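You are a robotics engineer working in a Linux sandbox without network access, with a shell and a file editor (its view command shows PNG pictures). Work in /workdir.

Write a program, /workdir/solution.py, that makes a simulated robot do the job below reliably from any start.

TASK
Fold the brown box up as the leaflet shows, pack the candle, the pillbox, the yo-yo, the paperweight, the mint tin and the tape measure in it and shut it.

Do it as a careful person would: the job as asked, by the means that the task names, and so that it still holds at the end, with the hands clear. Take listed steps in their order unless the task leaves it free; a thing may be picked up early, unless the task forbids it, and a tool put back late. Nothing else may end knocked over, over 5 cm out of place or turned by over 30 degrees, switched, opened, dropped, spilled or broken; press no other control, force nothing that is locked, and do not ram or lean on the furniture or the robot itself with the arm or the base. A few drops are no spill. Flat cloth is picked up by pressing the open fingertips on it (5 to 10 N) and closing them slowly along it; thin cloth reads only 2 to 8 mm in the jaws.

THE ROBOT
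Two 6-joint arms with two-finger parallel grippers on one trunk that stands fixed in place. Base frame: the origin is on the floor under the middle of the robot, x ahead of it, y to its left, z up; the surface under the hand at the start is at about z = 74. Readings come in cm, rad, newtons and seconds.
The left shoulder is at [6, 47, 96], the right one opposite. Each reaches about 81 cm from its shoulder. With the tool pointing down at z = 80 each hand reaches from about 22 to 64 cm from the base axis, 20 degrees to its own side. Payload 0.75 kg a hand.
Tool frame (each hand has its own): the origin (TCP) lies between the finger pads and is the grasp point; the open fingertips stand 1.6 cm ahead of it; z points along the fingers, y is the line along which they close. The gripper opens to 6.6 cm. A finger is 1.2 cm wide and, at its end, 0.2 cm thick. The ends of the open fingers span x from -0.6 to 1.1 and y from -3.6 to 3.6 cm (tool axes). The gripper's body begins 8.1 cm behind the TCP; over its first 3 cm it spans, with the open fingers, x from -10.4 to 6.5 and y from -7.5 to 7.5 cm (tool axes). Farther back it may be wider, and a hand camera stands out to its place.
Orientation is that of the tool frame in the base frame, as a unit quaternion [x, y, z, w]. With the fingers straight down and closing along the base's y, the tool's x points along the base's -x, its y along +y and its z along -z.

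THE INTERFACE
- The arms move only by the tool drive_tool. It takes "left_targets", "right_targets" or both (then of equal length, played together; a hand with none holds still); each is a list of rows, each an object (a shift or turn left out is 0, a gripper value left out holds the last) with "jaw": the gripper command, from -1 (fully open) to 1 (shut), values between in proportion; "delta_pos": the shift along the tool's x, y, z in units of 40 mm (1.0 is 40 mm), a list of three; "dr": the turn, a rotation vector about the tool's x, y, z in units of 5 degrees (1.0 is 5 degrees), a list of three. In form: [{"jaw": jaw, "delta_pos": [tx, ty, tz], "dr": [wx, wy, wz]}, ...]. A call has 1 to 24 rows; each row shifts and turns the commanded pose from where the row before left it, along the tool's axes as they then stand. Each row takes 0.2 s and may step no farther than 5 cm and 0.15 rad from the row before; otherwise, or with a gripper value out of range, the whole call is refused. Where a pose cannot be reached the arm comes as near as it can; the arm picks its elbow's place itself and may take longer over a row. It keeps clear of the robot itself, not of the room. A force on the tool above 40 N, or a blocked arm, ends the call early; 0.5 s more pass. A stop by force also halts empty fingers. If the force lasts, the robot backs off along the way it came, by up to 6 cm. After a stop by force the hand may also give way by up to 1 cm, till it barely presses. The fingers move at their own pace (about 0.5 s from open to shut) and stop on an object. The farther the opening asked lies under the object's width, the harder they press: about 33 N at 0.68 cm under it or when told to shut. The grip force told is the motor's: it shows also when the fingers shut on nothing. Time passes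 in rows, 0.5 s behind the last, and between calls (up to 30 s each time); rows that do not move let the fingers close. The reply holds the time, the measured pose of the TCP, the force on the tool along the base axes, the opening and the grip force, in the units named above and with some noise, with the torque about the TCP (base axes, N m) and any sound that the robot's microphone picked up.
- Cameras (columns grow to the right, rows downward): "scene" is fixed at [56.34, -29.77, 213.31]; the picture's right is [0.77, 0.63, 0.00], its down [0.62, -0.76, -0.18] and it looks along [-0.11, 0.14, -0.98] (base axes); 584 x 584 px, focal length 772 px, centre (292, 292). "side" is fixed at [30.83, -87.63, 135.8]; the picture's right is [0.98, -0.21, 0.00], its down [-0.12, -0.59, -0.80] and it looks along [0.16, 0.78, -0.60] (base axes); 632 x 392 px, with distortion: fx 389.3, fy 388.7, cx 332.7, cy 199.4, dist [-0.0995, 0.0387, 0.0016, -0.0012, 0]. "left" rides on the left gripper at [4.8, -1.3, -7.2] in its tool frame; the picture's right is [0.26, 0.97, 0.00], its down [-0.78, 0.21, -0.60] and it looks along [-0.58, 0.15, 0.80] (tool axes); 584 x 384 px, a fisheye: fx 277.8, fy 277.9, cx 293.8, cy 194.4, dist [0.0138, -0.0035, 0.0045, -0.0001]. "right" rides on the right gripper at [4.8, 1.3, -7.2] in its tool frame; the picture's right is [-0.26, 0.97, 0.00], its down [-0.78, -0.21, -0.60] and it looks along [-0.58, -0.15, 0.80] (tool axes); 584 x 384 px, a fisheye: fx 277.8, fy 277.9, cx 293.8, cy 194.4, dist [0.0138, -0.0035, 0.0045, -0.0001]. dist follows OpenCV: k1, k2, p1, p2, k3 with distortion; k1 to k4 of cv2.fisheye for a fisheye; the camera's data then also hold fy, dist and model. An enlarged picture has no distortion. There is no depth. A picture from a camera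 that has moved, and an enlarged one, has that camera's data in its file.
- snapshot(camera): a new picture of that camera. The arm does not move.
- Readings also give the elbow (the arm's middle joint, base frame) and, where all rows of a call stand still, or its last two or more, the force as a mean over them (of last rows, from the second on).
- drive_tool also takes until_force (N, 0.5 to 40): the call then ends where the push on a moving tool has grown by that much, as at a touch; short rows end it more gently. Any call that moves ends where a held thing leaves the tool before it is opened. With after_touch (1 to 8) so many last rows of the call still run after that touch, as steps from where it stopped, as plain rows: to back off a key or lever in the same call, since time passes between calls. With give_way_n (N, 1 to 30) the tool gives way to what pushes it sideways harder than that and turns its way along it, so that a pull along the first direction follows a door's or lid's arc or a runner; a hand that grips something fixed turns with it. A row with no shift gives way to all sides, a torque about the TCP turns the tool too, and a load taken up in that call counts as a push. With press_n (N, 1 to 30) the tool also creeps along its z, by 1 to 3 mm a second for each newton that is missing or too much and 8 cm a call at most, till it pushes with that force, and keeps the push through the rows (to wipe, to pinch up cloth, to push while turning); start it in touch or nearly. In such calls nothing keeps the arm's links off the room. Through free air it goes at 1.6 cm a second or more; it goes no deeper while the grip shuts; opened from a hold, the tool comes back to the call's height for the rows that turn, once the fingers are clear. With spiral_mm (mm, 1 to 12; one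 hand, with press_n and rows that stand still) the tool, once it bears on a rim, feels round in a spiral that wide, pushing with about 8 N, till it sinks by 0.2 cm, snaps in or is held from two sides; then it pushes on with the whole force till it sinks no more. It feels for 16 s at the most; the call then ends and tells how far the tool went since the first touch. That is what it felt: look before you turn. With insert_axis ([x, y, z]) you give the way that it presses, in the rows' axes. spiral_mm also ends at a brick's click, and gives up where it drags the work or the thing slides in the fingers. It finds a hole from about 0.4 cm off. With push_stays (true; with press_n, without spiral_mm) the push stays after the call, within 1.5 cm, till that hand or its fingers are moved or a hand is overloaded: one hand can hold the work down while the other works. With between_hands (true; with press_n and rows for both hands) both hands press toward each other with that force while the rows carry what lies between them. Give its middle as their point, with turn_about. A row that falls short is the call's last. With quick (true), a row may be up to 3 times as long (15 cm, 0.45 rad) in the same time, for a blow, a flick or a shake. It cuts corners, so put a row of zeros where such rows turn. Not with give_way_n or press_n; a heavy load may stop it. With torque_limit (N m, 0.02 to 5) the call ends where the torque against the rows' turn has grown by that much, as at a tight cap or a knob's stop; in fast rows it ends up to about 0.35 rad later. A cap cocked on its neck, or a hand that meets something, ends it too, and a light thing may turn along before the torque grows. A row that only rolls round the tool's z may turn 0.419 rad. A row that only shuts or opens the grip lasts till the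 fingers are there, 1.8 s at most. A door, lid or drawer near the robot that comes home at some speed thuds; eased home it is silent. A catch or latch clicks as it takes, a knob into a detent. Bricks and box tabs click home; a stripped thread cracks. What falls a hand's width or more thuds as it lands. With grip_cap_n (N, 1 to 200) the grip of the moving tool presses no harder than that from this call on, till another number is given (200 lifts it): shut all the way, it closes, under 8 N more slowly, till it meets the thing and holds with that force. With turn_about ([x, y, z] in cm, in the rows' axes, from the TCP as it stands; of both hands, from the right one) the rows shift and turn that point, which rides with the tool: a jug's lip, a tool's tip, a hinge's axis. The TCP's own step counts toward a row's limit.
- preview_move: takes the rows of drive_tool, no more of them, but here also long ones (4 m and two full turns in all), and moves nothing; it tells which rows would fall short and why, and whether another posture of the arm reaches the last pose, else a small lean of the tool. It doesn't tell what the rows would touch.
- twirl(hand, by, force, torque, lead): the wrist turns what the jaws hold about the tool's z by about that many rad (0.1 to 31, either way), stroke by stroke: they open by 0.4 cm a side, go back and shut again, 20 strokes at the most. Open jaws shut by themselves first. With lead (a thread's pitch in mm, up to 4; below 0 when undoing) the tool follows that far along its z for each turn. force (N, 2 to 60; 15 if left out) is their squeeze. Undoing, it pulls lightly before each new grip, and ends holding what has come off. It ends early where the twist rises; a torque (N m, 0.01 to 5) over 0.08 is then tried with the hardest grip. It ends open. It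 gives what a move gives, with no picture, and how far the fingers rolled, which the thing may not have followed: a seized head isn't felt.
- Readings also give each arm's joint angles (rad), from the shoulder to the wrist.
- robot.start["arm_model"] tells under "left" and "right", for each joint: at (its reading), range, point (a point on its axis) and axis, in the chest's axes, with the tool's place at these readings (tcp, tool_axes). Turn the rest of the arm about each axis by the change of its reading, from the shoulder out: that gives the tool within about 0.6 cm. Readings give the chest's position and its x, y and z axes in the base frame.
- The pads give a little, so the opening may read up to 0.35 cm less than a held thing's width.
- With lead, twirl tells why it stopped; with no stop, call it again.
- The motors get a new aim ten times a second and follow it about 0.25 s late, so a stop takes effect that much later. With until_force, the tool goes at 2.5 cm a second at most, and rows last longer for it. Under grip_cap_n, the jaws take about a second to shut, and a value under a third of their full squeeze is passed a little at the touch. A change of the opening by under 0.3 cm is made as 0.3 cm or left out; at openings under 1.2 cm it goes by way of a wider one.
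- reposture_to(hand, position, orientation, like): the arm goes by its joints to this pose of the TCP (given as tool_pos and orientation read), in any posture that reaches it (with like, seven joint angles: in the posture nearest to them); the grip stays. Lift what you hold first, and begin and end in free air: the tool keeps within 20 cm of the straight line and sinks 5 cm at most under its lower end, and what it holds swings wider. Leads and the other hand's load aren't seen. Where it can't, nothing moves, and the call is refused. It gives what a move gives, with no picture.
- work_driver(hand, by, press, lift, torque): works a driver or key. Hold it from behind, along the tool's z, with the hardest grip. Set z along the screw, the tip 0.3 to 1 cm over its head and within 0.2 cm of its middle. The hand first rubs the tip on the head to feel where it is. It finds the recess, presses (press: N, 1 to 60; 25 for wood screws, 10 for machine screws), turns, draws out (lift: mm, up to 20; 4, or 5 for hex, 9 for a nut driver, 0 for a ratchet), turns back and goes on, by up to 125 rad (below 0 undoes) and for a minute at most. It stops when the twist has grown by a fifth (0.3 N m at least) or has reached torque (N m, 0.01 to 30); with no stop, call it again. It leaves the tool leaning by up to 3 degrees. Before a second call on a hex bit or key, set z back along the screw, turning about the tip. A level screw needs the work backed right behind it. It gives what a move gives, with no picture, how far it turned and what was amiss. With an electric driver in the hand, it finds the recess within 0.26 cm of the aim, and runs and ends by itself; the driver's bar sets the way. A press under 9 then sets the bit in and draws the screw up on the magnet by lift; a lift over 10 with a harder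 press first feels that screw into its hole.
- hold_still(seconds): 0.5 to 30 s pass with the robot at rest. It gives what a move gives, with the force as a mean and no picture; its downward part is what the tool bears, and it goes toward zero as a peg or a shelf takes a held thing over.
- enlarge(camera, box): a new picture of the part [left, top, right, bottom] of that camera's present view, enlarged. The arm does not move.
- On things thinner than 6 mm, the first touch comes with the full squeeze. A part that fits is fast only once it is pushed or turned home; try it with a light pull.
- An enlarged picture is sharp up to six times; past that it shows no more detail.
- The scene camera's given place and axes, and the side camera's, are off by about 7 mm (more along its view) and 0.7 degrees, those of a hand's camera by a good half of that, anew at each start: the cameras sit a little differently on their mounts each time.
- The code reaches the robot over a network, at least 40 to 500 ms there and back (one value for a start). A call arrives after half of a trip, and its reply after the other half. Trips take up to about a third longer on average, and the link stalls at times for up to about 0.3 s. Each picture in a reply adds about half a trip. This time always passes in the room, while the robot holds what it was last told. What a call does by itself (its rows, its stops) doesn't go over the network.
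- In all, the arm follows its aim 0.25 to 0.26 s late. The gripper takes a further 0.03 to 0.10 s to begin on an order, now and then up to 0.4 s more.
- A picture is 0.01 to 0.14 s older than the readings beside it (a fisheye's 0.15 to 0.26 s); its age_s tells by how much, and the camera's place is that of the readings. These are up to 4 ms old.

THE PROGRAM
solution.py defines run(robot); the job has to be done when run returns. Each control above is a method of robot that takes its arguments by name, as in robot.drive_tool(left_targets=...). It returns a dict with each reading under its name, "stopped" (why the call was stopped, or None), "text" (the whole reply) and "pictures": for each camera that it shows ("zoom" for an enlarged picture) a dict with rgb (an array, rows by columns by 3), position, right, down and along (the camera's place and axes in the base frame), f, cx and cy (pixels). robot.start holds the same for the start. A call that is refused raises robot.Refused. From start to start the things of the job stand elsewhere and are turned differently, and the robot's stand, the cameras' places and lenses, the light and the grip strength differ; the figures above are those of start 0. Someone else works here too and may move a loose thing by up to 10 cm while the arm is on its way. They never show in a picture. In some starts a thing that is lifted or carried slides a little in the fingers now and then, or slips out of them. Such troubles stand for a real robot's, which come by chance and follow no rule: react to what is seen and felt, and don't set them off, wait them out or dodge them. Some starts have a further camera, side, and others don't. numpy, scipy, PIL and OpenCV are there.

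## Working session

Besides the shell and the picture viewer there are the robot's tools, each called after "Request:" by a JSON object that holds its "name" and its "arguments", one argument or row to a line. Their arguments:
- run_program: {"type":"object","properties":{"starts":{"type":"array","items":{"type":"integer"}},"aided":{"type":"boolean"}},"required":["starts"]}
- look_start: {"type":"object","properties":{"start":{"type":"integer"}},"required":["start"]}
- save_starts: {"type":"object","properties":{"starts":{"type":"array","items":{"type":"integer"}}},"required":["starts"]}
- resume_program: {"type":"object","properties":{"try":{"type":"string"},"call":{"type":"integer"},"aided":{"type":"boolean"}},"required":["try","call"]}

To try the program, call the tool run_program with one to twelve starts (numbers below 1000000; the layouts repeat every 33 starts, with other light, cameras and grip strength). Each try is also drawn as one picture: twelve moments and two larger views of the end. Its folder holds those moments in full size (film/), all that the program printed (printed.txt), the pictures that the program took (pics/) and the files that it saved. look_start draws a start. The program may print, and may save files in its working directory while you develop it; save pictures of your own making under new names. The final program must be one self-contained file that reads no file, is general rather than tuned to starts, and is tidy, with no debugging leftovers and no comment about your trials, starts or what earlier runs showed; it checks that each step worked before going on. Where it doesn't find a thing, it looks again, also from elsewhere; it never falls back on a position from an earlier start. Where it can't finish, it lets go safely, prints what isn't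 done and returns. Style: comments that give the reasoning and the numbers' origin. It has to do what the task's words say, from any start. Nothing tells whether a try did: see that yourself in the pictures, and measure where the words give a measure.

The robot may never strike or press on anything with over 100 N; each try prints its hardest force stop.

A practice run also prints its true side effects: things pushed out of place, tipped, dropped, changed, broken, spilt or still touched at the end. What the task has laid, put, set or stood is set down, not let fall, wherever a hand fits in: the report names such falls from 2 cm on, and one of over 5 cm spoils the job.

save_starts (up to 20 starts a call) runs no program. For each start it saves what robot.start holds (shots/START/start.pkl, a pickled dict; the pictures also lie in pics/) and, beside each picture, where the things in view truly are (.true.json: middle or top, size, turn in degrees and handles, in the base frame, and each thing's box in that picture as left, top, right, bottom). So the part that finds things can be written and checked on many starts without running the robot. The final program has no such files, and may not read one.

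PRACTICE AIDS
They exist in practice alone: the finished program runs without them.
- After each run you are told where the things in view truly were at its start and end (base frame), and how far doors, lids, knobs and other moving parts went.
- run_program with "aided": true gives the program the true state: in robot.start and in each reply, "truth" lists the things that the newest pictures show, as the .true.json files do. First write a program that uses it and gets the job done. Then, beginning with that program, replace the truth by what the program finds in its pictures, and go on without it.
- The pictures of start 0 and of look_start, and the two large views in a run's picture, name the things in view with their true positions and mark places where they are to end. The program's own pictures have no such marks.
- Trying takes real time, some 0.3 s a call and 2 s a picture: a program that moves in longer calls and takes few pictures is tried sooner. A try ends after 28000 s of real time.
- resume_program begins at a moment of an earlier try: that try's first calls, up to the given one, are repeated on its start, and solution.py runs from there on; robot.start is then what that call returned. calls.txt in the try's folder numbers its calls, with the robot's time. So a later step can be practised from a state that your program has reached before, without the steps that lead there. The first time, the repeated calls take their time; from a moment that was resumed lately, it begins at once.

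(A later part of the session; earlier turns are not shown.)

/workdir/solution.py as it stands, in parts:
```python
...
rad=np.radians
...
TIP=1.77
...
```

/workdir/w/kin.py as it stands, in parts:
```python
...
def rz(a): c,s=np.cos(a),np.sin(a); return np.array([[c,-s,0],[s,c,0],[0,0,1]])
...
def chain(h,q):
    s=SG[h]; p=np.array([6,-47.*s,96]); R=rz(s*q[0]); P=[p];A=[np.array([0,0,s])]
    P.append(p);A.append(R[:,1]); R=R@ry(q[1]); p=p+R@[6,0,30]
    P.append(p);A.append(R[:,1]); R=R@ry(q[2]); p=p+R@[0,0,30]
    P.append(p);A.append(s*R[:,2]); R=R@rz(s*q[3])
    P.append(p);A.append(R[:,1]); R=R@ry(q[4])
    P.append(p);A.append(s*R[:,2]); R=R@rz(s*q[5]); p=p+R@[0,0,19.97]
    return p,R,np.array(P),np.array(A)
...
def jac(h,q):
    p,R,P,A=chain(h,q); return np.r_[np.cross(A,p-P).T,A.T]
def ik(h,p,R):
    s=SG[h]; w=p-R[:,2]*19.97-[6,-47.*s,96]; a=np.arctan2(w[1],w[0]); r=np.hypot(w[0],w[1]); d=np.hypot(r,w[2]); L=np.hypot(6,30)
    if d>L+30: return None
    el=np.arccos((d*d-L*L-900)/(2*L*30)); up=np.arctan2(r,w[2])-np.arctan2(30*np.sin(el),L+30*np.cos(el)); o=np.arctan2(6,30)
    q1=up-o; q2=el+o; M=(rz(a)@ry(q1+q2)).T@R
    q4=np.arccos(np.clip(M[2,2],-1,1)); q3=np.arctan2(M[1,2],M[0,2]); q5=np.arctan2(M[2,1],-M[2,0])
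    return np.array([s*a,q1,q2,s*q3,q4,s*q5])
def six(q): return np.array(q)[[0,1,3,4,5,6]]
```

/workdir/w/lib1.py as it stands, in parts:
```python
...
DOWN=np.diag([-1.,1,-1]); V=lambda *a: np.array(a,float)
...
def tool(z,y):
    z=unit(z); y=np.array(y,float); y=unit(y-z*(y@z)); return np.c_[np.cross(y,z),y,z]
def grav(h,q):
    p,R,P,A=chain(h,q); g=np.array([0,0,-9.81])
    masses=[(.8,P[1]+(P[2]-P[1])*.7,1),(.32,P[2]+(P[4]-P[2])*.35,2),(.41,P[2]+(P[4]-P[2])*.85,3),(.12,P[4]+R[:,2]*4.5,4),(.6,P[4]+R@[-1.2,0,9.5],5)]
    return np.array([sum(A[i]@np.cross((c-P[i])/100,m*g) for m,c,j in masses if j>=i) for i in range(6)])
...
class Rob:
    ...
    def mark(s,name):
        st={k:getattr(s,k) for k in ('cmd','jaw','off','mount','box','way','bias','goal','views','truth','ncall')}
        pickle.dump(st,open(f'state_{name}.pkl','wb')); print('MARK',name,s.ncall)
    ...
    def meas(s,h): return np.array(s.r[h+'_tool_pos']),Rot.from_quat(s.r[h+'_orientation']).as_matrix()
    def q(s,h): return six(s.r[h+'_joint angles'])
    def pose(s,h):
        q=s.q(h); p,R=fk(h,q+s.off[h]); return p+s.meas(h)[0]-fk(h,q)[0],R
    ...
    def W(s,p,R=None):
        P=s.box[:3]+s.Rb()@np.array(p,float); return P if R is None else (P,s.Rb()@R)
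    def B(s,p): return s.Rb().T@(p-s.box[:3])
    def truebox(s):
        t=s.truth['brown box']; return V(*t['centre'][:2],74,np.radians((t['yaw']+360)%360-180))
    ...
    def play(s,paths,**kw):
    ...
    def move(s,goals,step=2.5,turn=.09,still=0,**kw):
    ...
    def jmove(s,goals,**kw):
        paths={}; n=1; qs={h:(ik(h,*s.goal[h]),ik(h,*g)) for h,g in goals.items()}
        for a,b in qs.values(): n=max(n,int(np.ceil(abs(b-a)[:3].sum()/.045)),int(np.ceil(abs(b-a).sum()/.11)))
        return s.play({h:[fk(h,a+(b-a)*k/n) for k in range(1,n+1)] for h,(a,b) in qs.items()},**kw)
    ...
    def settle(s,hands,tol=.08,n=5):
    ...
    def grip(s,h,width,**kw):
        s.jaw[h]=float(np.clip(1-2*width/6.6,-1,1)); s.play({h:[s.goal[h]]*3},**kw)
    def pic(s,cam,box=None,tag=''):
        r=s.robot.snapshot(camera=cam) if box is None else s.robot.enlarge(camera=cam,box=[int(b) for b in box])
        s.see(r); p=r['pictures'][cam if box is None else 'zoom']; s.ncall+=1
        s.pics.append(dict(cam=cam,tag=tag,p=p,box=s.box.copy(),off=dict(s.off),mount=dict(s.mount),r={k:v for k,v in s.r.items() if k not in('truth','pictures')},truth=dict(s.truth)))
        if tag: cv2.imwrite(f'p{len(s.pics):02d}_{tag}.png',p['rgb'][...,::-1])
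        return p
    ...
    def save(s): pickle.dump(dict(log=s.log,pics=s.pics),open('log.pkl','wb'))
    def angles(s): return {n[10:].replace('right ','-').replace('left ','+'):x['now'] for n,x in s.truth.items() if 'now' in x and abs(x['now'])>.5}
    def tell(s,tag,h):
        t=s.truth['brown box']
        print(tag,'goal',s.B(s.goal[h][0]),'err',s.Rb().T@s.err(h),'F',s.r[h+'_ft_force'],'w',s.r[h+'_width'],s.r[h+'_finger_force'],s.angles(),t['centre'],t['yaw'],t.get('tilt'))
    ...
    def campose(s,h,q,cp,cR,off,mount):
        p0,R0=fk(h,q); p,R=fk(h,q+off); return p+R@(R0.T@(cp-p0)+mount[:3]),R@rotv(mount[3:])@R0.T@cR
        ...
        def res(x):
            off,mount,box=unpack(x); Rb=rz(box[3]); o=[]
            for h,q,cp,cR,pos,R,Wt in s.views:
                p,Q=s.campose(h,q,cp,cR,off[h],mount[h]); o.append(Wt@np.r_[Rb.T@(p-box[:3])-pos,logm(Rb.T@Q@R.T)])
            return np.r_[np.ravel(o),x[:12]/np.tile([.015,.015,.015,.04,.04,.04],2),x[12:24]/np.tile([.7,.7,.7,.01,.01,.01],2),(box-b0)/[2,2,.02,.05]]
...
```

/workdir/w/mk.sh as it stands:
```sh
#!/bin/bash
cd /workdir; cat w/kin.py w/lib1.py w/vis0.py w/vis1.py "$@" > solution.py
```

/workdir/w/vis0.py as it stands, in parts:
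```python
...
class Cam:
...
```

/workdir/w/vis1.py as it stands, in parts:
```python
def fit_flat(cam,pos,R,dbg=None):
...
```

View /workdir/w/m.png

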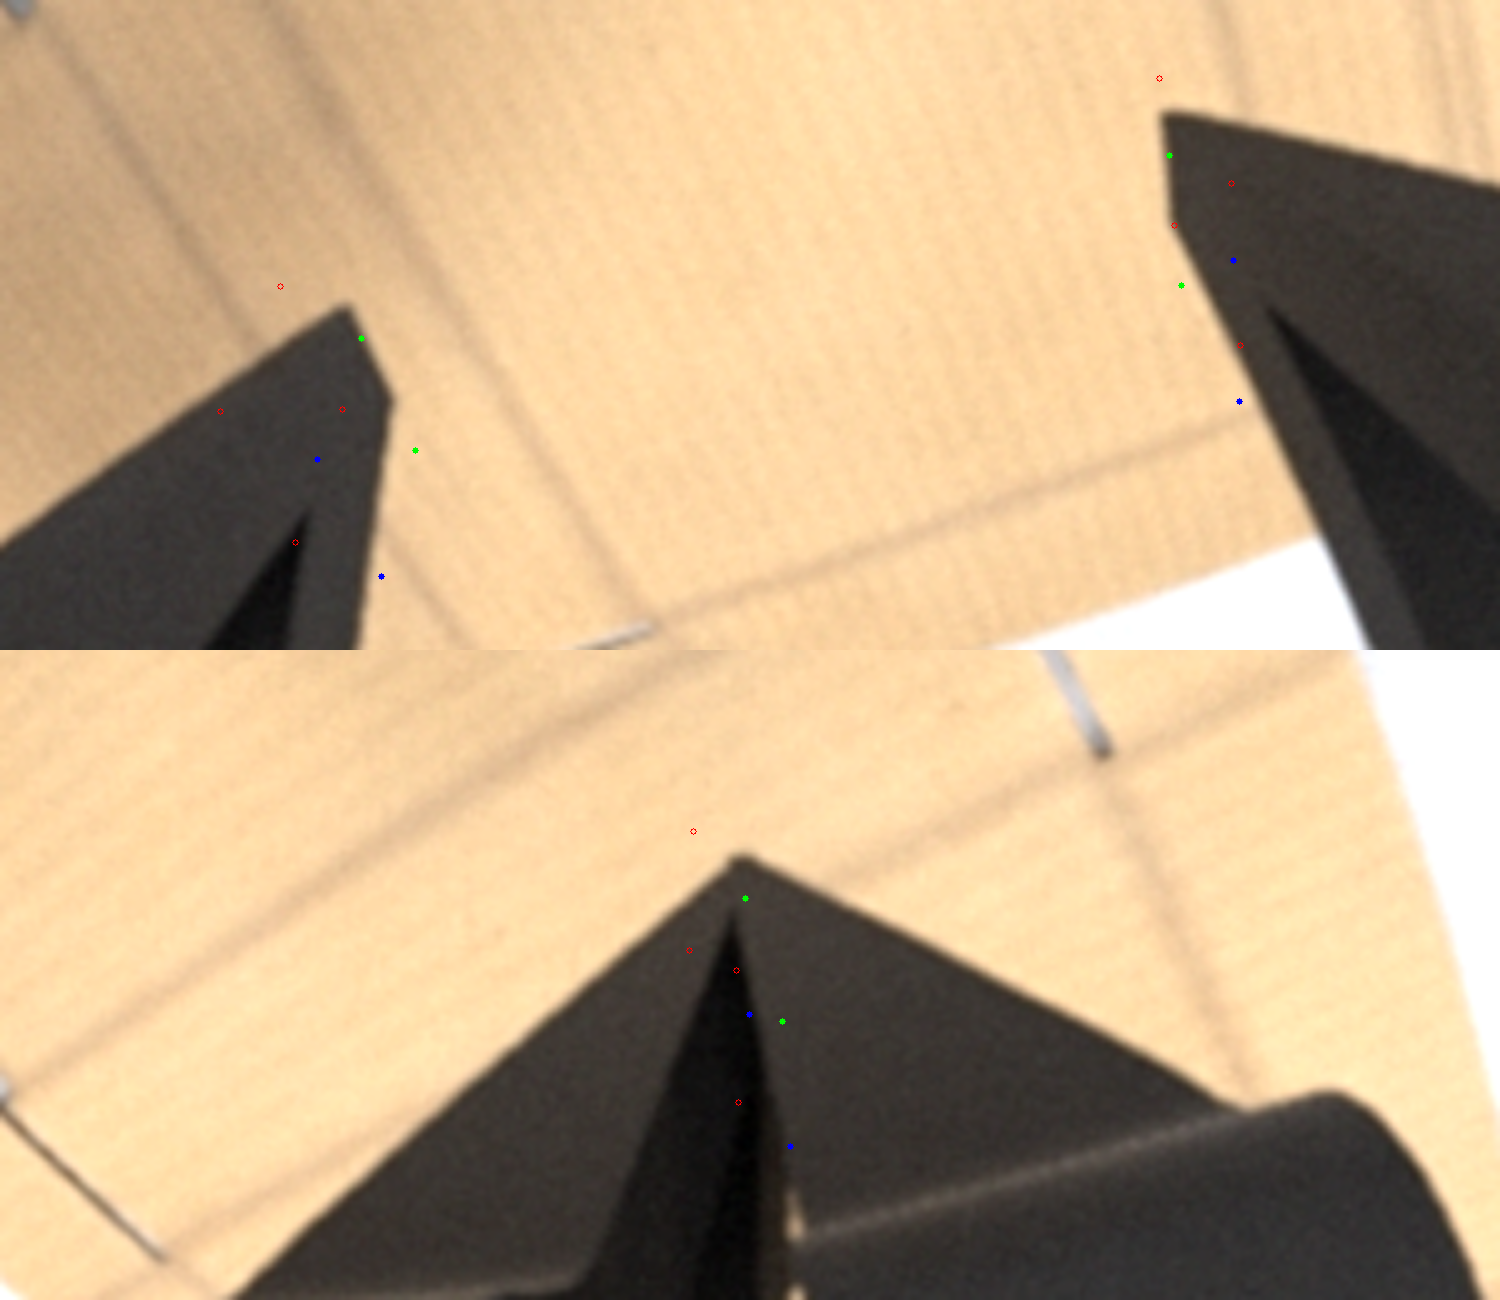

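```bash
cd /workdir; cat > w/x.py <<'E'
UP=V(0,0,1); rad=np.radians; TIP=1.77
def load(robot,path):
    b=Rob(robot,pickle.load(open('/workdir/runs/'+path,'rb'))); b.cams=pickle.load(open('/workdir/shots/0/start.pkl','rb'))['pictures']; return b
def relocate(b,h,tag=''):
    cam=Cam(b.pic(h,tag=tag)); pos0,R0=b.campose(h,b.q(h),cam.pos,cam.R,b.off[h],b.mount[h])
    t=b.truebox(); Rt=rz(t[3])
    pos,R,n,med,C=fit_flat(cam,Rt.T@(pos0-t[:3]),Rt.T@R0)
    p,Q=b.pose(h); tip=p+Q[:,2]*1.6; tv=pos+R@R0.T@(tip-pos0); M=R0@R.T; yaw=np.arctan2(M[1,0]-M[0,1],M[0,0]+M[1,1])
    b.box=np.r_[tip-rz(yaw)@tv,yaw]; print('reloc',n,round(med,2),b.box[:3]-t[:3],np.degrees(yaw).round(1))
def retrue(b):
    b.box=b.truebox()+V(-.22,-.07,0,0)
def jw(w): return float(np.clip(1-2*w/6.6,-1,1))
def ppose(b,I,o,phi,w,sg,jaw=None):
    phi=rad(phi); u=o*np.cos(phi)+UP*np.sin(phi); z=o*np.sin(phi)-UP*np.cos(phi)
    return b.W(I+u*w/2-z*TIP,tool(z,sg*u))+(() if jaw is None else (jw(jaw),))
def inner_tip(b,h,sg):
    p,R=b.pose(h); return b.B(p+R@V(0,-sg*b.r[h+'_width']/2,TIP))
def sweep(b,h,I,o,sg,a0,a1,w0,w1,jaw=None,turn=5,**kw):
    n=int(max(abs(a1-a0)/turn,abs(w1-w0)/.5,1)+.99)
    return b.play({h:[ppose(b,I,o,a0+(a1-a0)*k/n,w0+(w1-w0)*k/n,sg,w0+(w1-w0)*k/n if jaw is None else jaw) for k in range(1,n+1)]},**kw)
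def brief(b,h,sg,tag):
    t=b.truth['brown box']; print(tag,'tip',inner_tip(b,h,sg),'Fz',b.r[h+'_ft_force'][2],'w',b.r[h+'_width'],b.r[h+'_finger_force'],b.angles(),b.B(V(*t['centre']))[:2])
def gpose(b,C,o,th,r,sg,shift=0,jaw=None):
    t=rad(th); e=o*np.cos(t)+UP*np.sin(t); u=o*np.sin(t)-UP*np.cos(t)
    return b.W(C+e*(r+TIP)-u*shift,tool(-e,sg*u))+(() if jaw is None else (jw(jaw),))
def groll(b,h,C,o,r,sg,a0,a1,turn=5,**kw):
    n=int(abs(a1-a0)/turn+.99) or 1
    return b.play({h:[gpose(b,C,o,a0+(a1-a0)*k/n,r,sg) for k in range(1,n+1)]},**kw)
def drag(b,h,at,new,press=.4):
    b.jaw[h]=-1; pose=lambda z:b.W(V(*at,z+TIP),DOWN)
    b.jmove({h:pose(3)}); b.move({h:pose(.3-press)},step=1); b.box=new.copy(); b.move({h:pose(.3-press)},step=1,turn=.04); b.tell('dragged',h); b.move({h:pose(3)})
def ang(b,name): return b.truth.get('brown box '+name,{}).get('now')
E
cat > w/e6.py <<'E'
def study(b,h,name,C,o,r,sg,inset,cap,press,phi0=-2,amax=34):
    w=r+inset+.15; I=C-o*inset; b.jaw[h]=jw(w)
    b.jmove({h:ppose(b,I+o*.5+UP*5,o,phi0,w,sg)}); relocate(b,h); b.pic('scene'); I=I+o*.5
    b.move({h:ppose(b,I+UP*.6,o,phi0,w,sg)}); b.settle([h])
    b.move({h:ppose(b,I+UP*.12,o,phi0,w,sg)}); I=I-o*.8
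    b.move({h:ppose(b,I+UP*.12,o,phi0,w,sg)},step=.3); brief(b,h,sg,name+' in')
    I=I-UP*press; b.move({h:ppose(b,I,o,phi0,w,sg)})
    b.grip(h,0,grip_cap_n=cap); brief(b,h,sg,' grip'); w1=b.r[h+'_width']; I=I+o*(w-w1)/2; a=phi0; out=[]
    for a1 in range(4,amax+1,6):
        sweep(b,h,I+UP*.5*np.sin(rad(max(a,0))),o,sg,a,a1,w1,w1,0,turn=3); a=a1; w1=b.r[h+'_width']
        out.append(f"{a}:{ang(b,name)} w{w1} f{b.r[h+'_finger_force']} z{inner_tip(b,h,sg)[2]:.2f} F{b.r[h+'_ft_force'][2]:.0f}")
        if w1<r-.6: break
    print('  ',' | '.join(out))
    if w1>r-.6: sweep(b,h,I+UP*.4,o,sg,a,12,w1,w1,0)
    b.grip(h,min(6.6,r+inset+.5)); b.move({h:(b.goal[h][0]+UP*6,b.goal[h][1])}); b.goal[h]=b.pose(h); print('   rest',ang(b,name))
def run(robot):
    b=load(robot,'007_start0/state_cal.pkl'); h='right'; b.pic('scene')
    drag(b,h,(0,-4),V(38.5,-18,74,0)); retrue(b); print(b.truebox()); b.mark('drag')
    study(b,h,'left side',V(10.15,0,.3),V(1,0,0),4.55,-1,1.4,10,.5)
    study(b,h,'right side',V(-10.15,0,.3),V(-1,0,0),4.55,1,1.4,20,.7)
    study(b,h,'left lid wing',V(9.66,-22,.3),V(1,0,0),3.79,-1,1.4,5,.4)
    study(b,h,'lid flap',V(0,-29.5,.3),V(0,-1,0),3.74,-1,.6,10,.5)
    study(b,h,'right lid wing',V(-9.66,-22,.3),V(-1,0,0),3.79,1,2.3,10,.5)
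    b.save()
E
w/mk.sh w/x.py w/e6.py
```

```text
(no output)
```

Request:
{"name": "resume_program", "arguments": {
  "try": "007_start0",
  "call": 94,
  "aided": true
}}

```text
start 0: the program ran to its end; ended at 295 s after 91 calls; force stops 0; side effects: none; picture: runs/016_start0/film.png
truly, at the start (base frame, cm): brown box middle [41.4, -15.2, 74.1], turned -172.0 degrees; candle middle [34.2, 22.2, 76.2], turned -90.0 degrees; brown box inside top [41.5, -15.3, 74.3], turned -172.0 degrees; pillbox middle [34.2, 13.2, 75.8], turned -90.0 degrees; yo-yo middle [43.2, 22.1, 76.2], turned -90.0 degrees; paperweight middle [43.2, 13.1, 75.9], turned -90.0 degrees; mint tin middle [52.2, 22.1, 75.7], turned -90.0 degrees; tape measure middle [51.9, 13.1, 75.7], turned -90.0 degrees; blue kit board middle [43.2, 17.6, 74.4], turned -90.0 degrees; brown box right front ear middle [27.7, -5.7, 74.1], turned to -0.0 degrees (shut 90.0, open 0.0); brown box wall top middle [39.7, -1.8, 74.1], turned to -0.0 degrees (shut 90.0, open 0.0); brown box front wall middle [40.0, -4.3, 74.1], turned to -0.0 degrees (shut 90.0, open 0.0); brown box inner wall middle [39.3, 0.8, 74.1], turned to 0.0 degrees (shut 90.0, open 0.0); brown box right side middle [29.1, -16.8, 74.1], turned to 0.0 degrees (shut 90.0, open 0.0); brown box left front ear middle [52.3, -2.4, 74.1], turned to -0.0 degrees (shut 90.0, open 0.0); brown box right back ear middle [30.6, -27.6, 74.1], turned to 0.0 degrees (shut 90.0, open 0.0)
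truly, at the end (base frame, cm): brown box middle [42.7, -11.9, 74.2], turned -174.0 degrees; candle middle [34.2, 22.2, 76.2], turned -90.0 degrees; brown box inside top [42.8, -12.0, 74.3], turned -174.0 degrees; pillbox middle [34.2, 13.2, 75.8], turned -90.0 degrees; yo-yo middle [43.2, 22.1, 76.2], turned -90.0 degrees; paperweight middle [43.2, 13.1, 75.9], turned -90.0 degrees; mint tin middle [52.2, 22.1, 75.7], turned -90.0 degrees; tape measure middle [51.9, 13.1, 75.7], turned -90.0 degrees; brown box right lid wing middle [33.6, -34.6, 74.2], turned to 0.3 degrees (shut 90.0, open 0.0); brown box lid middle [45.0, -33.1, 74.1], turned to 0.0 degrees (shut 90.0, open 0.0); brown box right back ear middle [31.6, -24.0, 74.4], turned to 0.2 degrees (shut 90.0, open 0.0); brown box lid flap middle [46.0, -43.0, 74.2], turned to 0.1 degrees (shut 90.0, open 0.0); brown box back wall middle [43.9, -22.7, 74.2], turned to -0.0 degrees (shut 90.0, open 0.0); blue kit board middle [43.2, 17.6, 74.4], turned -90.0 degrees; brown box left lid wing middle [56.4, -32.2, 74.2], turned to 1.0 degrees (shut 90.0, open 0.0); brown box right side middle [30.4, -13.2, 74.4], turned to 5.7 degrees (shut 90.0, open 0.0)
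truly, parts that move: brown box right front ear turns from 90 (shut) to 0 (open) degrees: -0 at the start, -0 to 0.2 on the way, 0.2 at the end; brown box wall top turns from 90 (shut) to 0 (open) degrees: -0 at the start, -0 to -0 on the way, -0 at the end; brown box front wall turns from 90 (shut) to 0 (open) degrees: -0 at the start, -0 to 0.2 on the way, 0.2 at the end; brown box inner wall turns from 90 (shut) to 0 (open) degrees: 0 at the start, 0 to 0 on the way, 0 at the end; brown box right side turns from 90 (shut) to 0 (open) degrees: 0 at the start, 0 to 24.2 on the way, 5.7 at the end; brown box left front ear turns from 90 (shut) to 0 (open) degrees: -0 at the start, -0 to -0 on the way, -0 at the end; brown box right back ear turns from 90 (shut) to 0 (open) degrees: 0 at the start, 0 to 0.3 on the way, 0.2 at the end; brown box right lid wing turns from 90 (shut) to 0 (open) degrees: 0 at the start, 0 to 8.6 on the way, 0.3 at the end
dragged goal [ 0.   -4.    1.67] err [0.06 0.42 0.44] F [8.1, 7.8, -4.7] w 6.59 0.1 {} [40.1, -16.1, 74.2] -173.0 0
[ 40.1  -16.1   74.     0.12]
MARK drag 100
reloc 103 0.09 [-0.2  -0.33  0.02] 8.3
left side in tip [ 8.61 -0.18  0.35] Fz -4.7 w 6.1 0.0 {} [-0.18  0.16]
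 grip tip [ 8.94 -0.1   0.32] Fz 13.2 w 5.51 9.4 {} [0.13 0.21]
   4:1.4 w4.0 f0.0 z0.38 F-0 | 10:1.4 w2.29 f0.0 z0.40 F-1
   rest 1.3
reloc 120 0.08 [-0.35 -0.08 -0.03] 8.8
right side in tip [-8.48  0.02  0.52] Fz 2.9 w 6.22 0.0 {'+side': 1.3} [0.36 0.02]
 grip tip [-8.73  0.42  0.29] Fz 16.7 w 5.07 18.3 {'-side': 0.6, '+side': 1.3} [1.08 0.11]
  ! stopped in row 2 (right hand): the held thing left the tool; the commanded pose is now the measured one
STOP stopped in row 2 (right hand): the held thing left the tool; the commanded pose is now the measured one
   4:6.2 w4.22 f19.6 z0.31 F15 | 10:12.4 w4.22 f18.5 z0.36 F16 | 16:18.1 w4.22 f18.1 z0.38 F13 | 22:24.2 w4.22 f18.3 z0.42 F12 | 28:5.3 w0.0 f0.0 z1.00 F0
   rest 5.6
reloc 200 0.12 [-0.21 -0.41  0.13] 6.8
left lid wing in tip [  7.99 -21.88   0.26] Fz -6.8 w 5.33 0.0 {'-side': 5.6, '+side': 1.2} [0.26 0.38]
 grip tip [  8.2  -21.85   0.21] Fz 10.6 w 5.03 6.2 {'-side': 5.6, '+side': 1.2} [0.35 0.37]
   4:1.0 w3.89 f0.0 z0.27 F-3 | 10:1.0 w1.74 f0.1 z0.31 F-5
   rest 1.0
reloc 69 0.08 [-0.69 -0.09 -0.05] 5.4
lid flap in tip [  0.33 -28.68   0.69] Fz -0.3 w 4.44 0.1 {'-side': 5.6, '+side': 1.2, '+lid wing': 1.0} [0.7  0.02]
 grip tip [  0.43 -31.83   0.38] Fz 12.1 w 0.0 25.7 {'-side': 5.6, '+side': 1.2, '+lid wing': 1.0} [0.72 1.33]
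   4:-0.0 w0.0 f25.4 z0.40 F-1
   rest 0.0
reloc 226 0.32 [-0.85 -0.01 -0.1 ] 6.4
right lid wing in tip [ -7.33 -21.94   0.36] Fz 4.7 w 6.18 0.0 {'-side': 5.7, '+side': 1.2, '+lid wing': 1.0} [1.06 0.09]
 grip tip [ -7.07 -21.88   0.33] Fz 24.1 w 5.29 9.5 {'-side': 5.7, '+side': 1.2, '+lid wing': 1.0} [1.37 0.16]
   4:8.6 w5.25 f8.7 z0.36 F20 | 10:0.0 w3.92 f0.6 z0.41 F10 | 16:0.0 w1.78 f0.1 z0.44 F5
   rest 0.3
```

```bash
cd /workdir; cat > w/e6.py <<'E'
def tips(b,h,sg):
    p,R=b.pose(h); w=b.r[h+'_width']; return [b.B(p+R@V(0,k*sg*w/2,TIP)) for k in(-1,1)]
def tt(b,h,sg,o,C,tag):
    i,e=tips(b,h,sg); t=b.B(V(*b.truth['brown box']['centre']))
    return f"{tag} in({(i-C)@o:.2f},{i[2]:.2f}) out({(e-C)@o:.2f},{e[2]:.2f}) box{t@o:.2f} F{b.r[h+'_ft_force'][2]:.0f} f{b.r[h+'_finger_force']}"
def opose(b,E,o,phi,w,sg,jaw=None):
    return ppose(b,E-(o*np.cos(rad(phi))+UP*np.sin(rad(phi)))*w,o,phi,w,sg,jaw)
def study(b,h,name,C,o,r,sg,inset,cap,press,rate=8,amax=46):
    w1=r+inset; w=min(w1+1.4,6.6); b.jaw[h]=jw(w); E=C+o*(r+(w-w1)/2-.25)-UP*.3; L=[]
    b.jmove({h:opose(b,E+UP*5,o,-7,w,sg)},grip_cap_n=200); relocate(b,h); b.pic('scene')
    b.move({h:opose(b,E+UP*.6,o,-7,w,sg)}); b.settle([h])
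    b.move({h:opose(b,E-UP*.2,o,-7,w,sg)},step=.4); L.append(tt(b,h,sg,o,C,'touch'))
    b.grip(h,w1); L.append(tt(b,h,sg,o,C,'push')); E=E-o*(w-w1)/2
    b.move({h:opose(b,E-UP*press,o,-3,w1,sg)}); L.append(tt(b,h,sg,o,C,'land'))
    b.grip(h,0,grip_cap_n=cap); L.append(tt(b,h,sg,o,C,'grip')); w=b.r[h+'_width']
    I=E-o*(w1+w)/2+UP*(.27-press)
    A=[-2,-1,0,2]+list(np.arange(2+rate,amax+.1,rate))
    ok=b.play({h:[ppose(b,I+UP*.4*np.sin(rad(max(a,0))),o,a,w,sg,0) for a in A]}); L.append(tt(b,h,sg,o,C,f'roll {ang(b,name)}')); w=b.r[h+'_width']
    if ok and w>r-.7: sweep(b,h,I+UP*.5,o,sg,A[-1],20,w,w,0)
    b.grip(h,min(6.6,r+inset+.5)); b.move({h:(b.goal[h][0]+UP*6,b.goal[h][1])}); b.goal[h]=b.pose(h); print(name,' | '.join(L),'rest',ang(b,name))
def run(robot):
    b=load(robot,'007_start0/state_cal.pkl'); h='right'; b.pic('scene')
    drag(b,h,(0,-4),V(38.5,-18,74,b.box[3]),.8); retrue(b); print(b.truebox()); b.mark('drag')
    study(b,h,'left side',V(10.15,0,.3),V(1,0,0),4.55,-1,.6,12,.6)
    study(b,h,'right side',V(-10.15,0,.3),V(-1,0,0),4.55,1,.6,25,.6)
    study(b,h,'left lid wing',V(9.66,-22,.3),V(1,0,0),3.79,-1,1.4,6,.6)
    study(b,h,'lid flap',V(0,-29.5,.3),V(0,-1,0),3.74,-1,1.4,12,.8)
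    study(b,h,'right lid wing',V(-9.66,-22,.3),V(-1,0,0),3.79,1,.6,8,.6)
    b.save()
E
w/mk.sh w/x.py w/e6.py
```

```text
(no output)
```

Request:
{"name": "resume_program", "arguments": {
  "try": "007_start0",
  "call": 94,
  "aided": true
}}

```text
start 0: the program crashed; ended at 203 s after 28 calls; force stops 0; side effects: none; picture: runs/017_start0/film.png
truly, at the start (base frame, cm): brown box middle [41.4, -15.2, 74.1], turned -172.0 degrees; candle middle [34.2, 22.2, 76.2], turned -90.0 degrees; brown box inside top [41.5, -15.3, 74.3], turned -172.0 degrees; pillbox middle [34.2, 13.2, 75.8], turned -90.0 degrees; yo-yo middle [43.2, 22.1, 76.2], turned -90.0 degrees; paperweight middle [43.2, 13.1, 75.9], turned -90.0 degrees; mint tin middle [52.2, 22.1, 75.7], turned -90.0 degrees; tape measure middle [51.9, 13.1, 75.7], turned -90.0 degrees; blue kit board middle [43.2, 17.6, 74.4], turned -90.0 degrees; brown box right front ear middle [27.7, -5.7, 74.1], turned to -0.0 degrees (shut 90.0, open 0.0); brown box wall top middle [39.7, -1.8, 74.1], turned to -0.0 degrees (shut 90.0, open 0.0); brown box front wall middle [40.0, -4.3, 74.1], turned to -0.0 degrees (shut 90.0, open 0.0); brown box inner wall middle [39.3, 0.8, 74.1], turned to 0.0 degrees (shut 90.0, open 0.0); brown box right side middle [29.1, -16.8, 74.1], turned to 0.0 degrees (shut 90.0, open 0.0); brown box left front ear middle [52.3, -2.4, 74.1], turned to -0.0 degrees (shut 90.0, open 0.0); brown box right back ear middle [30.6, -27.6, 74.1], turned to 0.0 degrees (shut 90.0, open 0.0)
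truly, at the end (base frame, cm): brown box middle [35.9, -18.0, 74.2], turned -170.0 degrees; candle middle [34.2, 22.2, 76.2], turned -90.0 degrees; brown box inside top [35.9, -18.2, 74.3], turned -170.0 degrees; pillbox middle [34.2, 13.2, 75.8], turned -90.0 degrees; yo-yo middle [43.2, 22.1, 76.2], turned -90.0 degrees; paperweight middle [43.2, 13.1, 75.9], turned -90.0 degrees; mint tin middle [52.2, 22.1, 75.7], turned -90.0 degrees; tape measure middle [51.9, 13.1, 75.7], turned -90.0 degrees; brown box right side middle [23.7, -20.2, 74.2], turned to 0.0 degrees (shut 90.0, open 0.0); brown box right front ear middle [21.7, -9.2, 74.2], turned to 0.0 degrees (shut 90.0, open 0.0); brown box right back ear middle [25.6, -30.9, 74.2], turned to 0.0 degrees (shut 90.0, open 0.0); brown box front wall middle [34.0, -7.3, 74.2], turned to 0.0 degrees (shut 90.0, open 0.0); brown box back wall middle [37.8, -28.8, 74.2], turned to -0.0 degrees (shut 90.0, open 0.0); brown box wall top middle [33.5, -4.7, 74.2], turned to -0.0 degrees (shut 90.0, open 0.0); brown box inner wall middle [33.0, -2.2, 74.2], turned to 0.0 degrees (shut 90.0, open 0.0); blue kit board middle [43.2, 17.6, 74.4], turned -90.0 degrees
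truly, parts that move: brown box right front ear turns from 90 (shut) to 0 (open) degrees: -0 at the start, -0 to -0 on the way, 0 at the end; brown box wall top turns from 90 (shut) to 0 (open) degrees: -0 at the start, -0 to -0 on the way, -0 at the end; brown box front wall turns from 90 (shut) to 0 (open) degrees: -0 at the start, -0 to -0 on the way, 0 at the end; brown box inner wall turns from 90 (shut) to 0 (open) degrees: 0 at the start, 0 to 0 on the way, 0 at the end; brown box right side turns from 90 (shut) to 0 (open) degrees: 0 at the start, 0 to 0 on the way, 0 at the end; brown box left front ear turns from 90 (shut) to 0 (open) degrees: -0 at the start, -0 to 0.3 on the way, 0.3 at the end; brown box right back ear turns from 90 (shut) to 0 (open) degrees: 0 at the start, 0 to 0 on the way, 0 at the end; brown box right lid wing turns from 90 (shut) to 0 (open) degrees: 0 at the start, 0 to 0 on the way, 0 at the end
dragged goal [ 0.   -4.    1.27] err [0.37 0.65 0.87] F [8.7, 8.5, -0.5] w 6.59 0.1 {} [39.7, -16.8, 74.1] -172.0 0
[ 39.7  -16.9   74.     0.14]
MARK drag 100
reloc 118 0.09 [-0.25 -0.26  0.03] 8.3
left side touch in(-1.43,0.87) out(5.11,0.08) box0.28 F5 f0.1 | push in(-0.70,0.67) out(4.44,0.07) box0.18 F5 f0.1 | land in(-0.62,0.33) out(4.60,0.09) box0.28 F1 f1.0 | grip in(2.17,0.32) out(2.17,0.32) box-2.08 F-0 f25.7 | roll -0.0 in(2.16,0.44) out(2.16,0.44) box-2.08 F6 f26.3 rest -0.0
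reloc 116 0.09 [-0.31 -0.03 -0.04] 10.3
  ! right hand out of reach, approached as far as the arm can: row 3 (row 3: the arm would meet the robot's body; short by 1.8 cm and 0.017 rad)
Traceback (most recent call last):
  File "solution.py", line 311, in run
    study(b,h,'right side',V(-10.15,0,.3),V(-1,0,0),4.55,1,.6,25,.6)
    ~~~~~^^^^^^^^^^^^^^^^^^^^^^^^^^^^^^^^^^^^^^^^^^^^^^^^^^^^^^^^^^^
  File "solution.py", line 297, in study
    b.move({h:opose(b,E+UP*.6,o,-7,w,sg)}); b.settle([h])
    ~~~~~~^^^^^^^^^^^^^^^^^^^^^^^^^^^^^^^^
  File "solution.py", line 103, in move
    return s.play(paths,**kw)
           ~~~~~~^^^^^^^^^^^^
  File "solution.py", line 89, in play
    if 'out of reach' in s.r['text']: raise ValueError('short')
                                      ^^^^^^^^^^^^^^^^^^^^^^^^^
ValueError: short
```

```bash
cd /workdir; cat > w/t2.py <<'E'
import pickle
exec(open('w/kin.py').read()); exec(open('w/lib1.py').read())
D=[]
for run in ('016_start0','007_start0'):
    L=pickle.load(open(f'runs/{run}/log.pkl','rb'))['log']
    for l in L:
        r=l['r']
        if r['stopped']: continue
        h='right'; q=six(r[h+'_joint angles']); qc=ik(h,*l['cmd'][h]); 
        p=np.array(r[h+'_tool_pos']); R=Rot.from_quat(r[h+'_orientation']).as_matrix(); qm=ik(h,p,R)
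        J=jac(h,q); J[:3]/=100; tau=J.T@np.r_[r[h+'_ft_force'],r[h+'_moment']]
        D.append((q,qc-qm,tau,grav(h,q)))
q,e,tau,g=[np.array(x) for x in zip(*D)]
for j in range(6):
    A=np.c_[e[:,j],g[:,j],np.ones(len(e))]; ok=np.ones(len(e),bool)
    for _ in range(4):
        c=np.linalg.lstsq(A[ok],tau[ok,j],rcond=None)[0]; res=tau[:,j]-A@c; ok=abs(res)<3*res[ok].std()
    print(j,c,'res',res[ok].std().round(3),ok.sum(),len(ok),'tau range',np.percentile(tau[:,j],[2,50,98]),'e mrad',np.percentile(e[:,j]*1000,[2,50,98]))
E
python3 w/t2.py
```

```text
0 [-35.92   0.     0.13] res 0.348 157 160 tau range [-0.83  0.09  0.99] e mrad [-9.9   1.42  7.09]
1 [-111.34   -0.32    1.82] res 1.314 158 160 tau range [-5.68  0.21  2.86] e mrad [-22.75   5.25  25.2 ]
2 [-237.66   -1.25    2.45] res 1.524 159 160 tau range [-3.95 -0.24  3.77] e mrad [-12.68  -5.34   7.18]
3 [1.85 0.02 0.02] res 0.127 156 160 tau range [-0.3  -0.    0.29] e mrad [-31.25 -15.73   1.58]
4 [-70.94  -3.14   0.2 ] res 1.38 159 160 tau range [-2.92 -0.28  2.92] e mrad [-14.57   1.02   9.63]
5 [-2.36  0.19  0.01] res 0.06 160 160 tau range [-0.11 -0.01  0.11] e mrad [-10.52   8.11  26.92]
```

```bash
cd /workdir; cat > w/t2.py <<'E'
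import pickle
exec(open('w/kin.py').read()); exec(open('w/lib1.py').read())
D=[]
for run in ('016_start0','007_start0'):
    L=pickle.load(open(f'runs/{run}/log.pkl','rb'))['log']
    for l in L:
        r=l['r']
        if r['stopped']: continue
        h='right'; q=six(r[h+'_joint angles']); qc=ik(h,*l['cmd'][h]); 
        p=np.array(r[h+'_tool_pos']); R=Rot.from_quat(r[h+'_orientation']).as_matrix(); qm=ik(h,p,R)
        J=jac(h,q); J[:3]/=100
        D.append((q,qc-qm,J[:3].T@r[h+'_ft_force'],J[3:].T@r[h+'_moment'],grav(h,q),r[h+'_ft_force'],r[h+'_moment']))
q,e,tf,tm,g,F,M=[np.array(x) for x in zip(*D)]
for i in list(range(0,40,2)): print(i,e[i]*1000,F[i],M[i],tf[i]+tm[i])
E
python3 w/t2.py
```

```text
0 [  2.43  12.08 -10.42  -9.63  -6.32  -0.36] [-7.7 -5.4  2.5] [-0.18  0.17  0.05] [-0.04  0.36  3.15 -0.06  2.11 -0.06]
2 [ -0.24  18.37  -4.33 -12.36   0.95   3.94] [1.9 0.8 8.1] [-0.33  0.27 -0.09] [-0.35 -3.69 -2.22 -0.13 -0.02  0.08]
4 [ -2.86 -12.83  -9.6  -10.05   2.32   3.77] [ 0.   0.9 -7.7] [ 0.09 -0.24  0.08] [ 0.37  2.86  1.23  0.01 -0.32 -0.08]
6 [-1.21  8.01 -9.41 -7.55  2.44 -1.94] [-15.9 -10.4   2.1] [ 0.14 -0.15 -0.02] [0.41 1.46 4.41 0.22 3.59 0.03]
8 [  2.39  12.74 -12.25  -7.82   3.58  -4.53] [-7.3 -4.9  4.8] [-0.06  0.28 -0.04] [ 0.09 -0.72  1.57  0.17  2.02  0.03]
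10 [-1.89 -8.81 -6.99 -7.98 -0.43 -4.39] [-7.8 -5.1 -1.1] [ 0.03 -0.24  0.01] [ 0.23  2.24  2.88 -0.    1.65 -0.  ]
12 [ -2.48 -12.74   5.11 -10.46  -3.04  -1.07] [12.6  9.6 -2.5] [-0.21  0.13  0.09] [ 0.39 -1.47 -3.82 -0.07 -2.94 -0.1 ]
14 [  5.02 -16.47   2.5   -8.62  -0.52   2.5 ] [17.9 13.  -4.7] [-0.16  0.23  0.02] [ 0.12 -1.56 -5.34 -0.03 -4.14 -0.03]
16 [ 4.44 21.56 -2.69 -9.84 -3.29  1.63] [ 0.2 -1.8 13.2] [-0.25  0.69  0.05] [-0.84 -6.53 -2.67 -0.19  0.89 -0.07]
18 [  5.66  -7.81   5.36 -12.19   0.29   2.03] [10.3  7.8 -0.7] [-0.12  0.14 -0.05] [ 0.04 -1.99 -4.19 -0.18 -2.3   0.03]
20 [ -0.04 -22.59  -6.    -3.71  -2.96  -5.2 ] [ 1.1  1.5 -7.7] [ 0.03 -0.22  0.07] [ 0.37  3.78  1.55  0.09 -0.31 -0.06]
22 [ -0.76  -9.79   2.35   9.68   0.88 -11.14] [ 6.1  8.9 -4.9] [-0.24  0.08  0.05] [ 0.21  0.39 -3.22 -0.13 -1.86 -0.07]
24 [-0.34 -5.1   0.47 -0.68  4.09 -4.06] [ 4.8  7.6 -5.8] [-0.23  0.1   0.08] [ 0.22  0.51 -2.76 -0.12 -1.5  -0.09]
26 [ -0.14 -12.05  -0.74   4.06  -1.37  -6.34] [-0.3 -0.8 -7.4] [ 0.26 -0.05 -0.03] [-0.11  2.56  1.45  0.11 -0.02  0.05]
28 [-0.12  5.27  4.85 -2.2   1.09 -1.6 ] [2.5 3.  0.9] [-0.09  0.14 -0.1 ] [-0.22 -0.93 -1.74  0.04 -0.62  0.1 ]
30 [-5.78 11.17 -6.5   1.96  4.47 -7.56] [-5.2 -6.1  2.9] [ 0.19 -0.17  0.12] [ 0.36  0.3   2.79  0.02  1.29 -0.11]
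32 [-6.11 23.66  1.43 -5.26 -7.68 -2.12] [-7.2 -7.  16.7] [ 0.11 -0.49 -0.02] [ 0.64 -4.47  1.    0.02  1.38  0.01]
34 [-13.07  24.98  -3.89  -4.68  -0.98  -6.31] [-8.  -7.4 16.3] [-0.04 -0.57  0.04] [ 0.8  -4.18  1.57 -0.07  2.14 -0.02]
36 [-13.16  23.09  -5.7   -3.5    2.82  -8.98] [-7.9 -6.1 11.7] [ 0.04 -0.53  0.03] [ 1.   -2.76  1.91  0.03  2.16 -0.  ]
38 [ -0.79 -16.79  -7.52  -2.46   3.06   9.62] [ 0.3  1.1 -7. ] [ 0.19 -0.13 -0.11] [ 0.05  2.2   0.55 -0.02 -0.95  0.03]
```

```bash
cd /workdir; cat > w/t2.py <<'E'
import pickle
exec(open('w/kin.py').read()); exec(open('w/lib1.py').read())
D=[]
for run in ('016_start0','007_start0'):
    L=pickle.load(open(f'runs/{run}/log.pkl','rb'))['log']
    for l in L:
        r=l['r']
        if r['stopped']: continue
        h='right'; q=six(r[h+'_joint angles']); qc=ik(h,*l['cmd'][h]); 
        p=np.array(r[h+'_tool_pos']); R=Rot.from_quat(r[h+'_orientation']).as_matrix(); qm=ik(h,p,R)
        _,_,P,A=chain(h,q); F=np.array(r[h+'_ft_force']); M=np.array(r[h+'_moment'])
        D.append((q,qc-qm,np.cross(A,(P[4]-P)/100)@F,np.cross(A,(p-P[4])/100)@F,A@M,grav(h,q),F,M))
q,e,tw,tt,tm,g,F,M=[np.array(x) for x in zip(*D)]
for j in range(6):
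    A=np.c_[tw[:,j],tt[:,j],tm[:,j],g[:,j],np.ones(len(e))]; ok=np.ones(len(e),bool); y=e[:,j]*1000
    for _ in range(4):
        c=np.linalg.lstsq(A[ok],y[ok],rcond=None)[0]; res=y-A@c; ok=abs(res)<3*res[ok].std()
    print(j,c,'res',res[ok].std().round(3),ok.sum(),len(ok),y.std().round(1),'g',g[:,j].min().round(1),g[:,j].max().round(1))
E
python3 w/t2.py
```

```text
0 [-8.19  1.2  11.9   0.    1.66] res 3.577 160 160 4.5 g 0.0 0.0
1 [-3.02  2.37  4.73 -2.82 18.24] res 4.37 156 160 12.6 g 3.7 9.0
2 [-2.74 -1.27  1.48 -4.81  9.38] res 3.979 158 160 6.3 g 1.6 3.5
3 [  0.     9.13  11.6  -13.13 -13.93] res 7.762 159 160 8.2 g -0.3 0.2
4 [  0.    -0.84 -12.29  -0.92   0.89] res 4.194 156 160 5.7 g -0.2 0.2
5 [  0.   279.64 -52.44  93.35   7.86] res 8.961 160 160 9.6 g -0.0 0.0
```

```bash
cd /workdir; cat > w/e7.py <<'E'
def run(robot):
    b=load(robot,'007_start0/state_cal.pkl'); h='right'; b.pic('scene'); b.jaw[h]=1
    for at,phi in (((8,0),0),((-2,-18),0),((-5,0),40)):
        I=V(*at,.3); o=V(-1,0,0)
        b.jmove({h:ppose(b,I+UP*3,o,phi,0,1)}); out=[]
        for d in (-1,-.4,0,.4,.8,1.2,1.6,2):
            b.move({h:ppose(b,I-UP*d,o,phi,0,1)},step=.5,still=3); e=ik(h,*b.cmd[h])-ik(h,*b.meas(h)); q=b.q(h); tip=inner_tip(b,h,1)
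            print(d,tip,e*1000,b.r[h+'_ft_force'],b.r[h+'_moment'])
            if b.r[h+'_ft_force'][2]>26: break
        print('Jz',jac(h,q)[2]/100)
        b.move({h:ppose(b,I+UP*3,o,phi,0,1)})
    for name,at in (('card',(-2,-18)),('table',(-1,-38))):
        I=V(*at,.3 if name=='card' else 0); b.jaw[h]=-1; pose=lambda z:b.W(I+UP*(z+TIP),DOWN if name=='card' else rz(1.5)@DOWN)
        b.jmove({h:pose(3)},grip_cap_n=200); b.move({h:pose(.5)},still=3); f0=b.r[h+'_ft_force'][2]; b.move({h:pose(-.6)},step=.4,still=3); out=[]
        for cap in (3,5,7,9,12,16,22):
            b.grip(h,0,grip_cap_n=cap); out.append((cap,b.r[h+'_width'],b.r[h+'_finger_force'],b.r[h+'_ft_force'][2]))
            if b.r[h+'_width']<3: break
        print(name,f0,out); b.move({h:pose(3)})
E
w/mk.sh w/x.py w/e7.py
```

```text
(no output)
```

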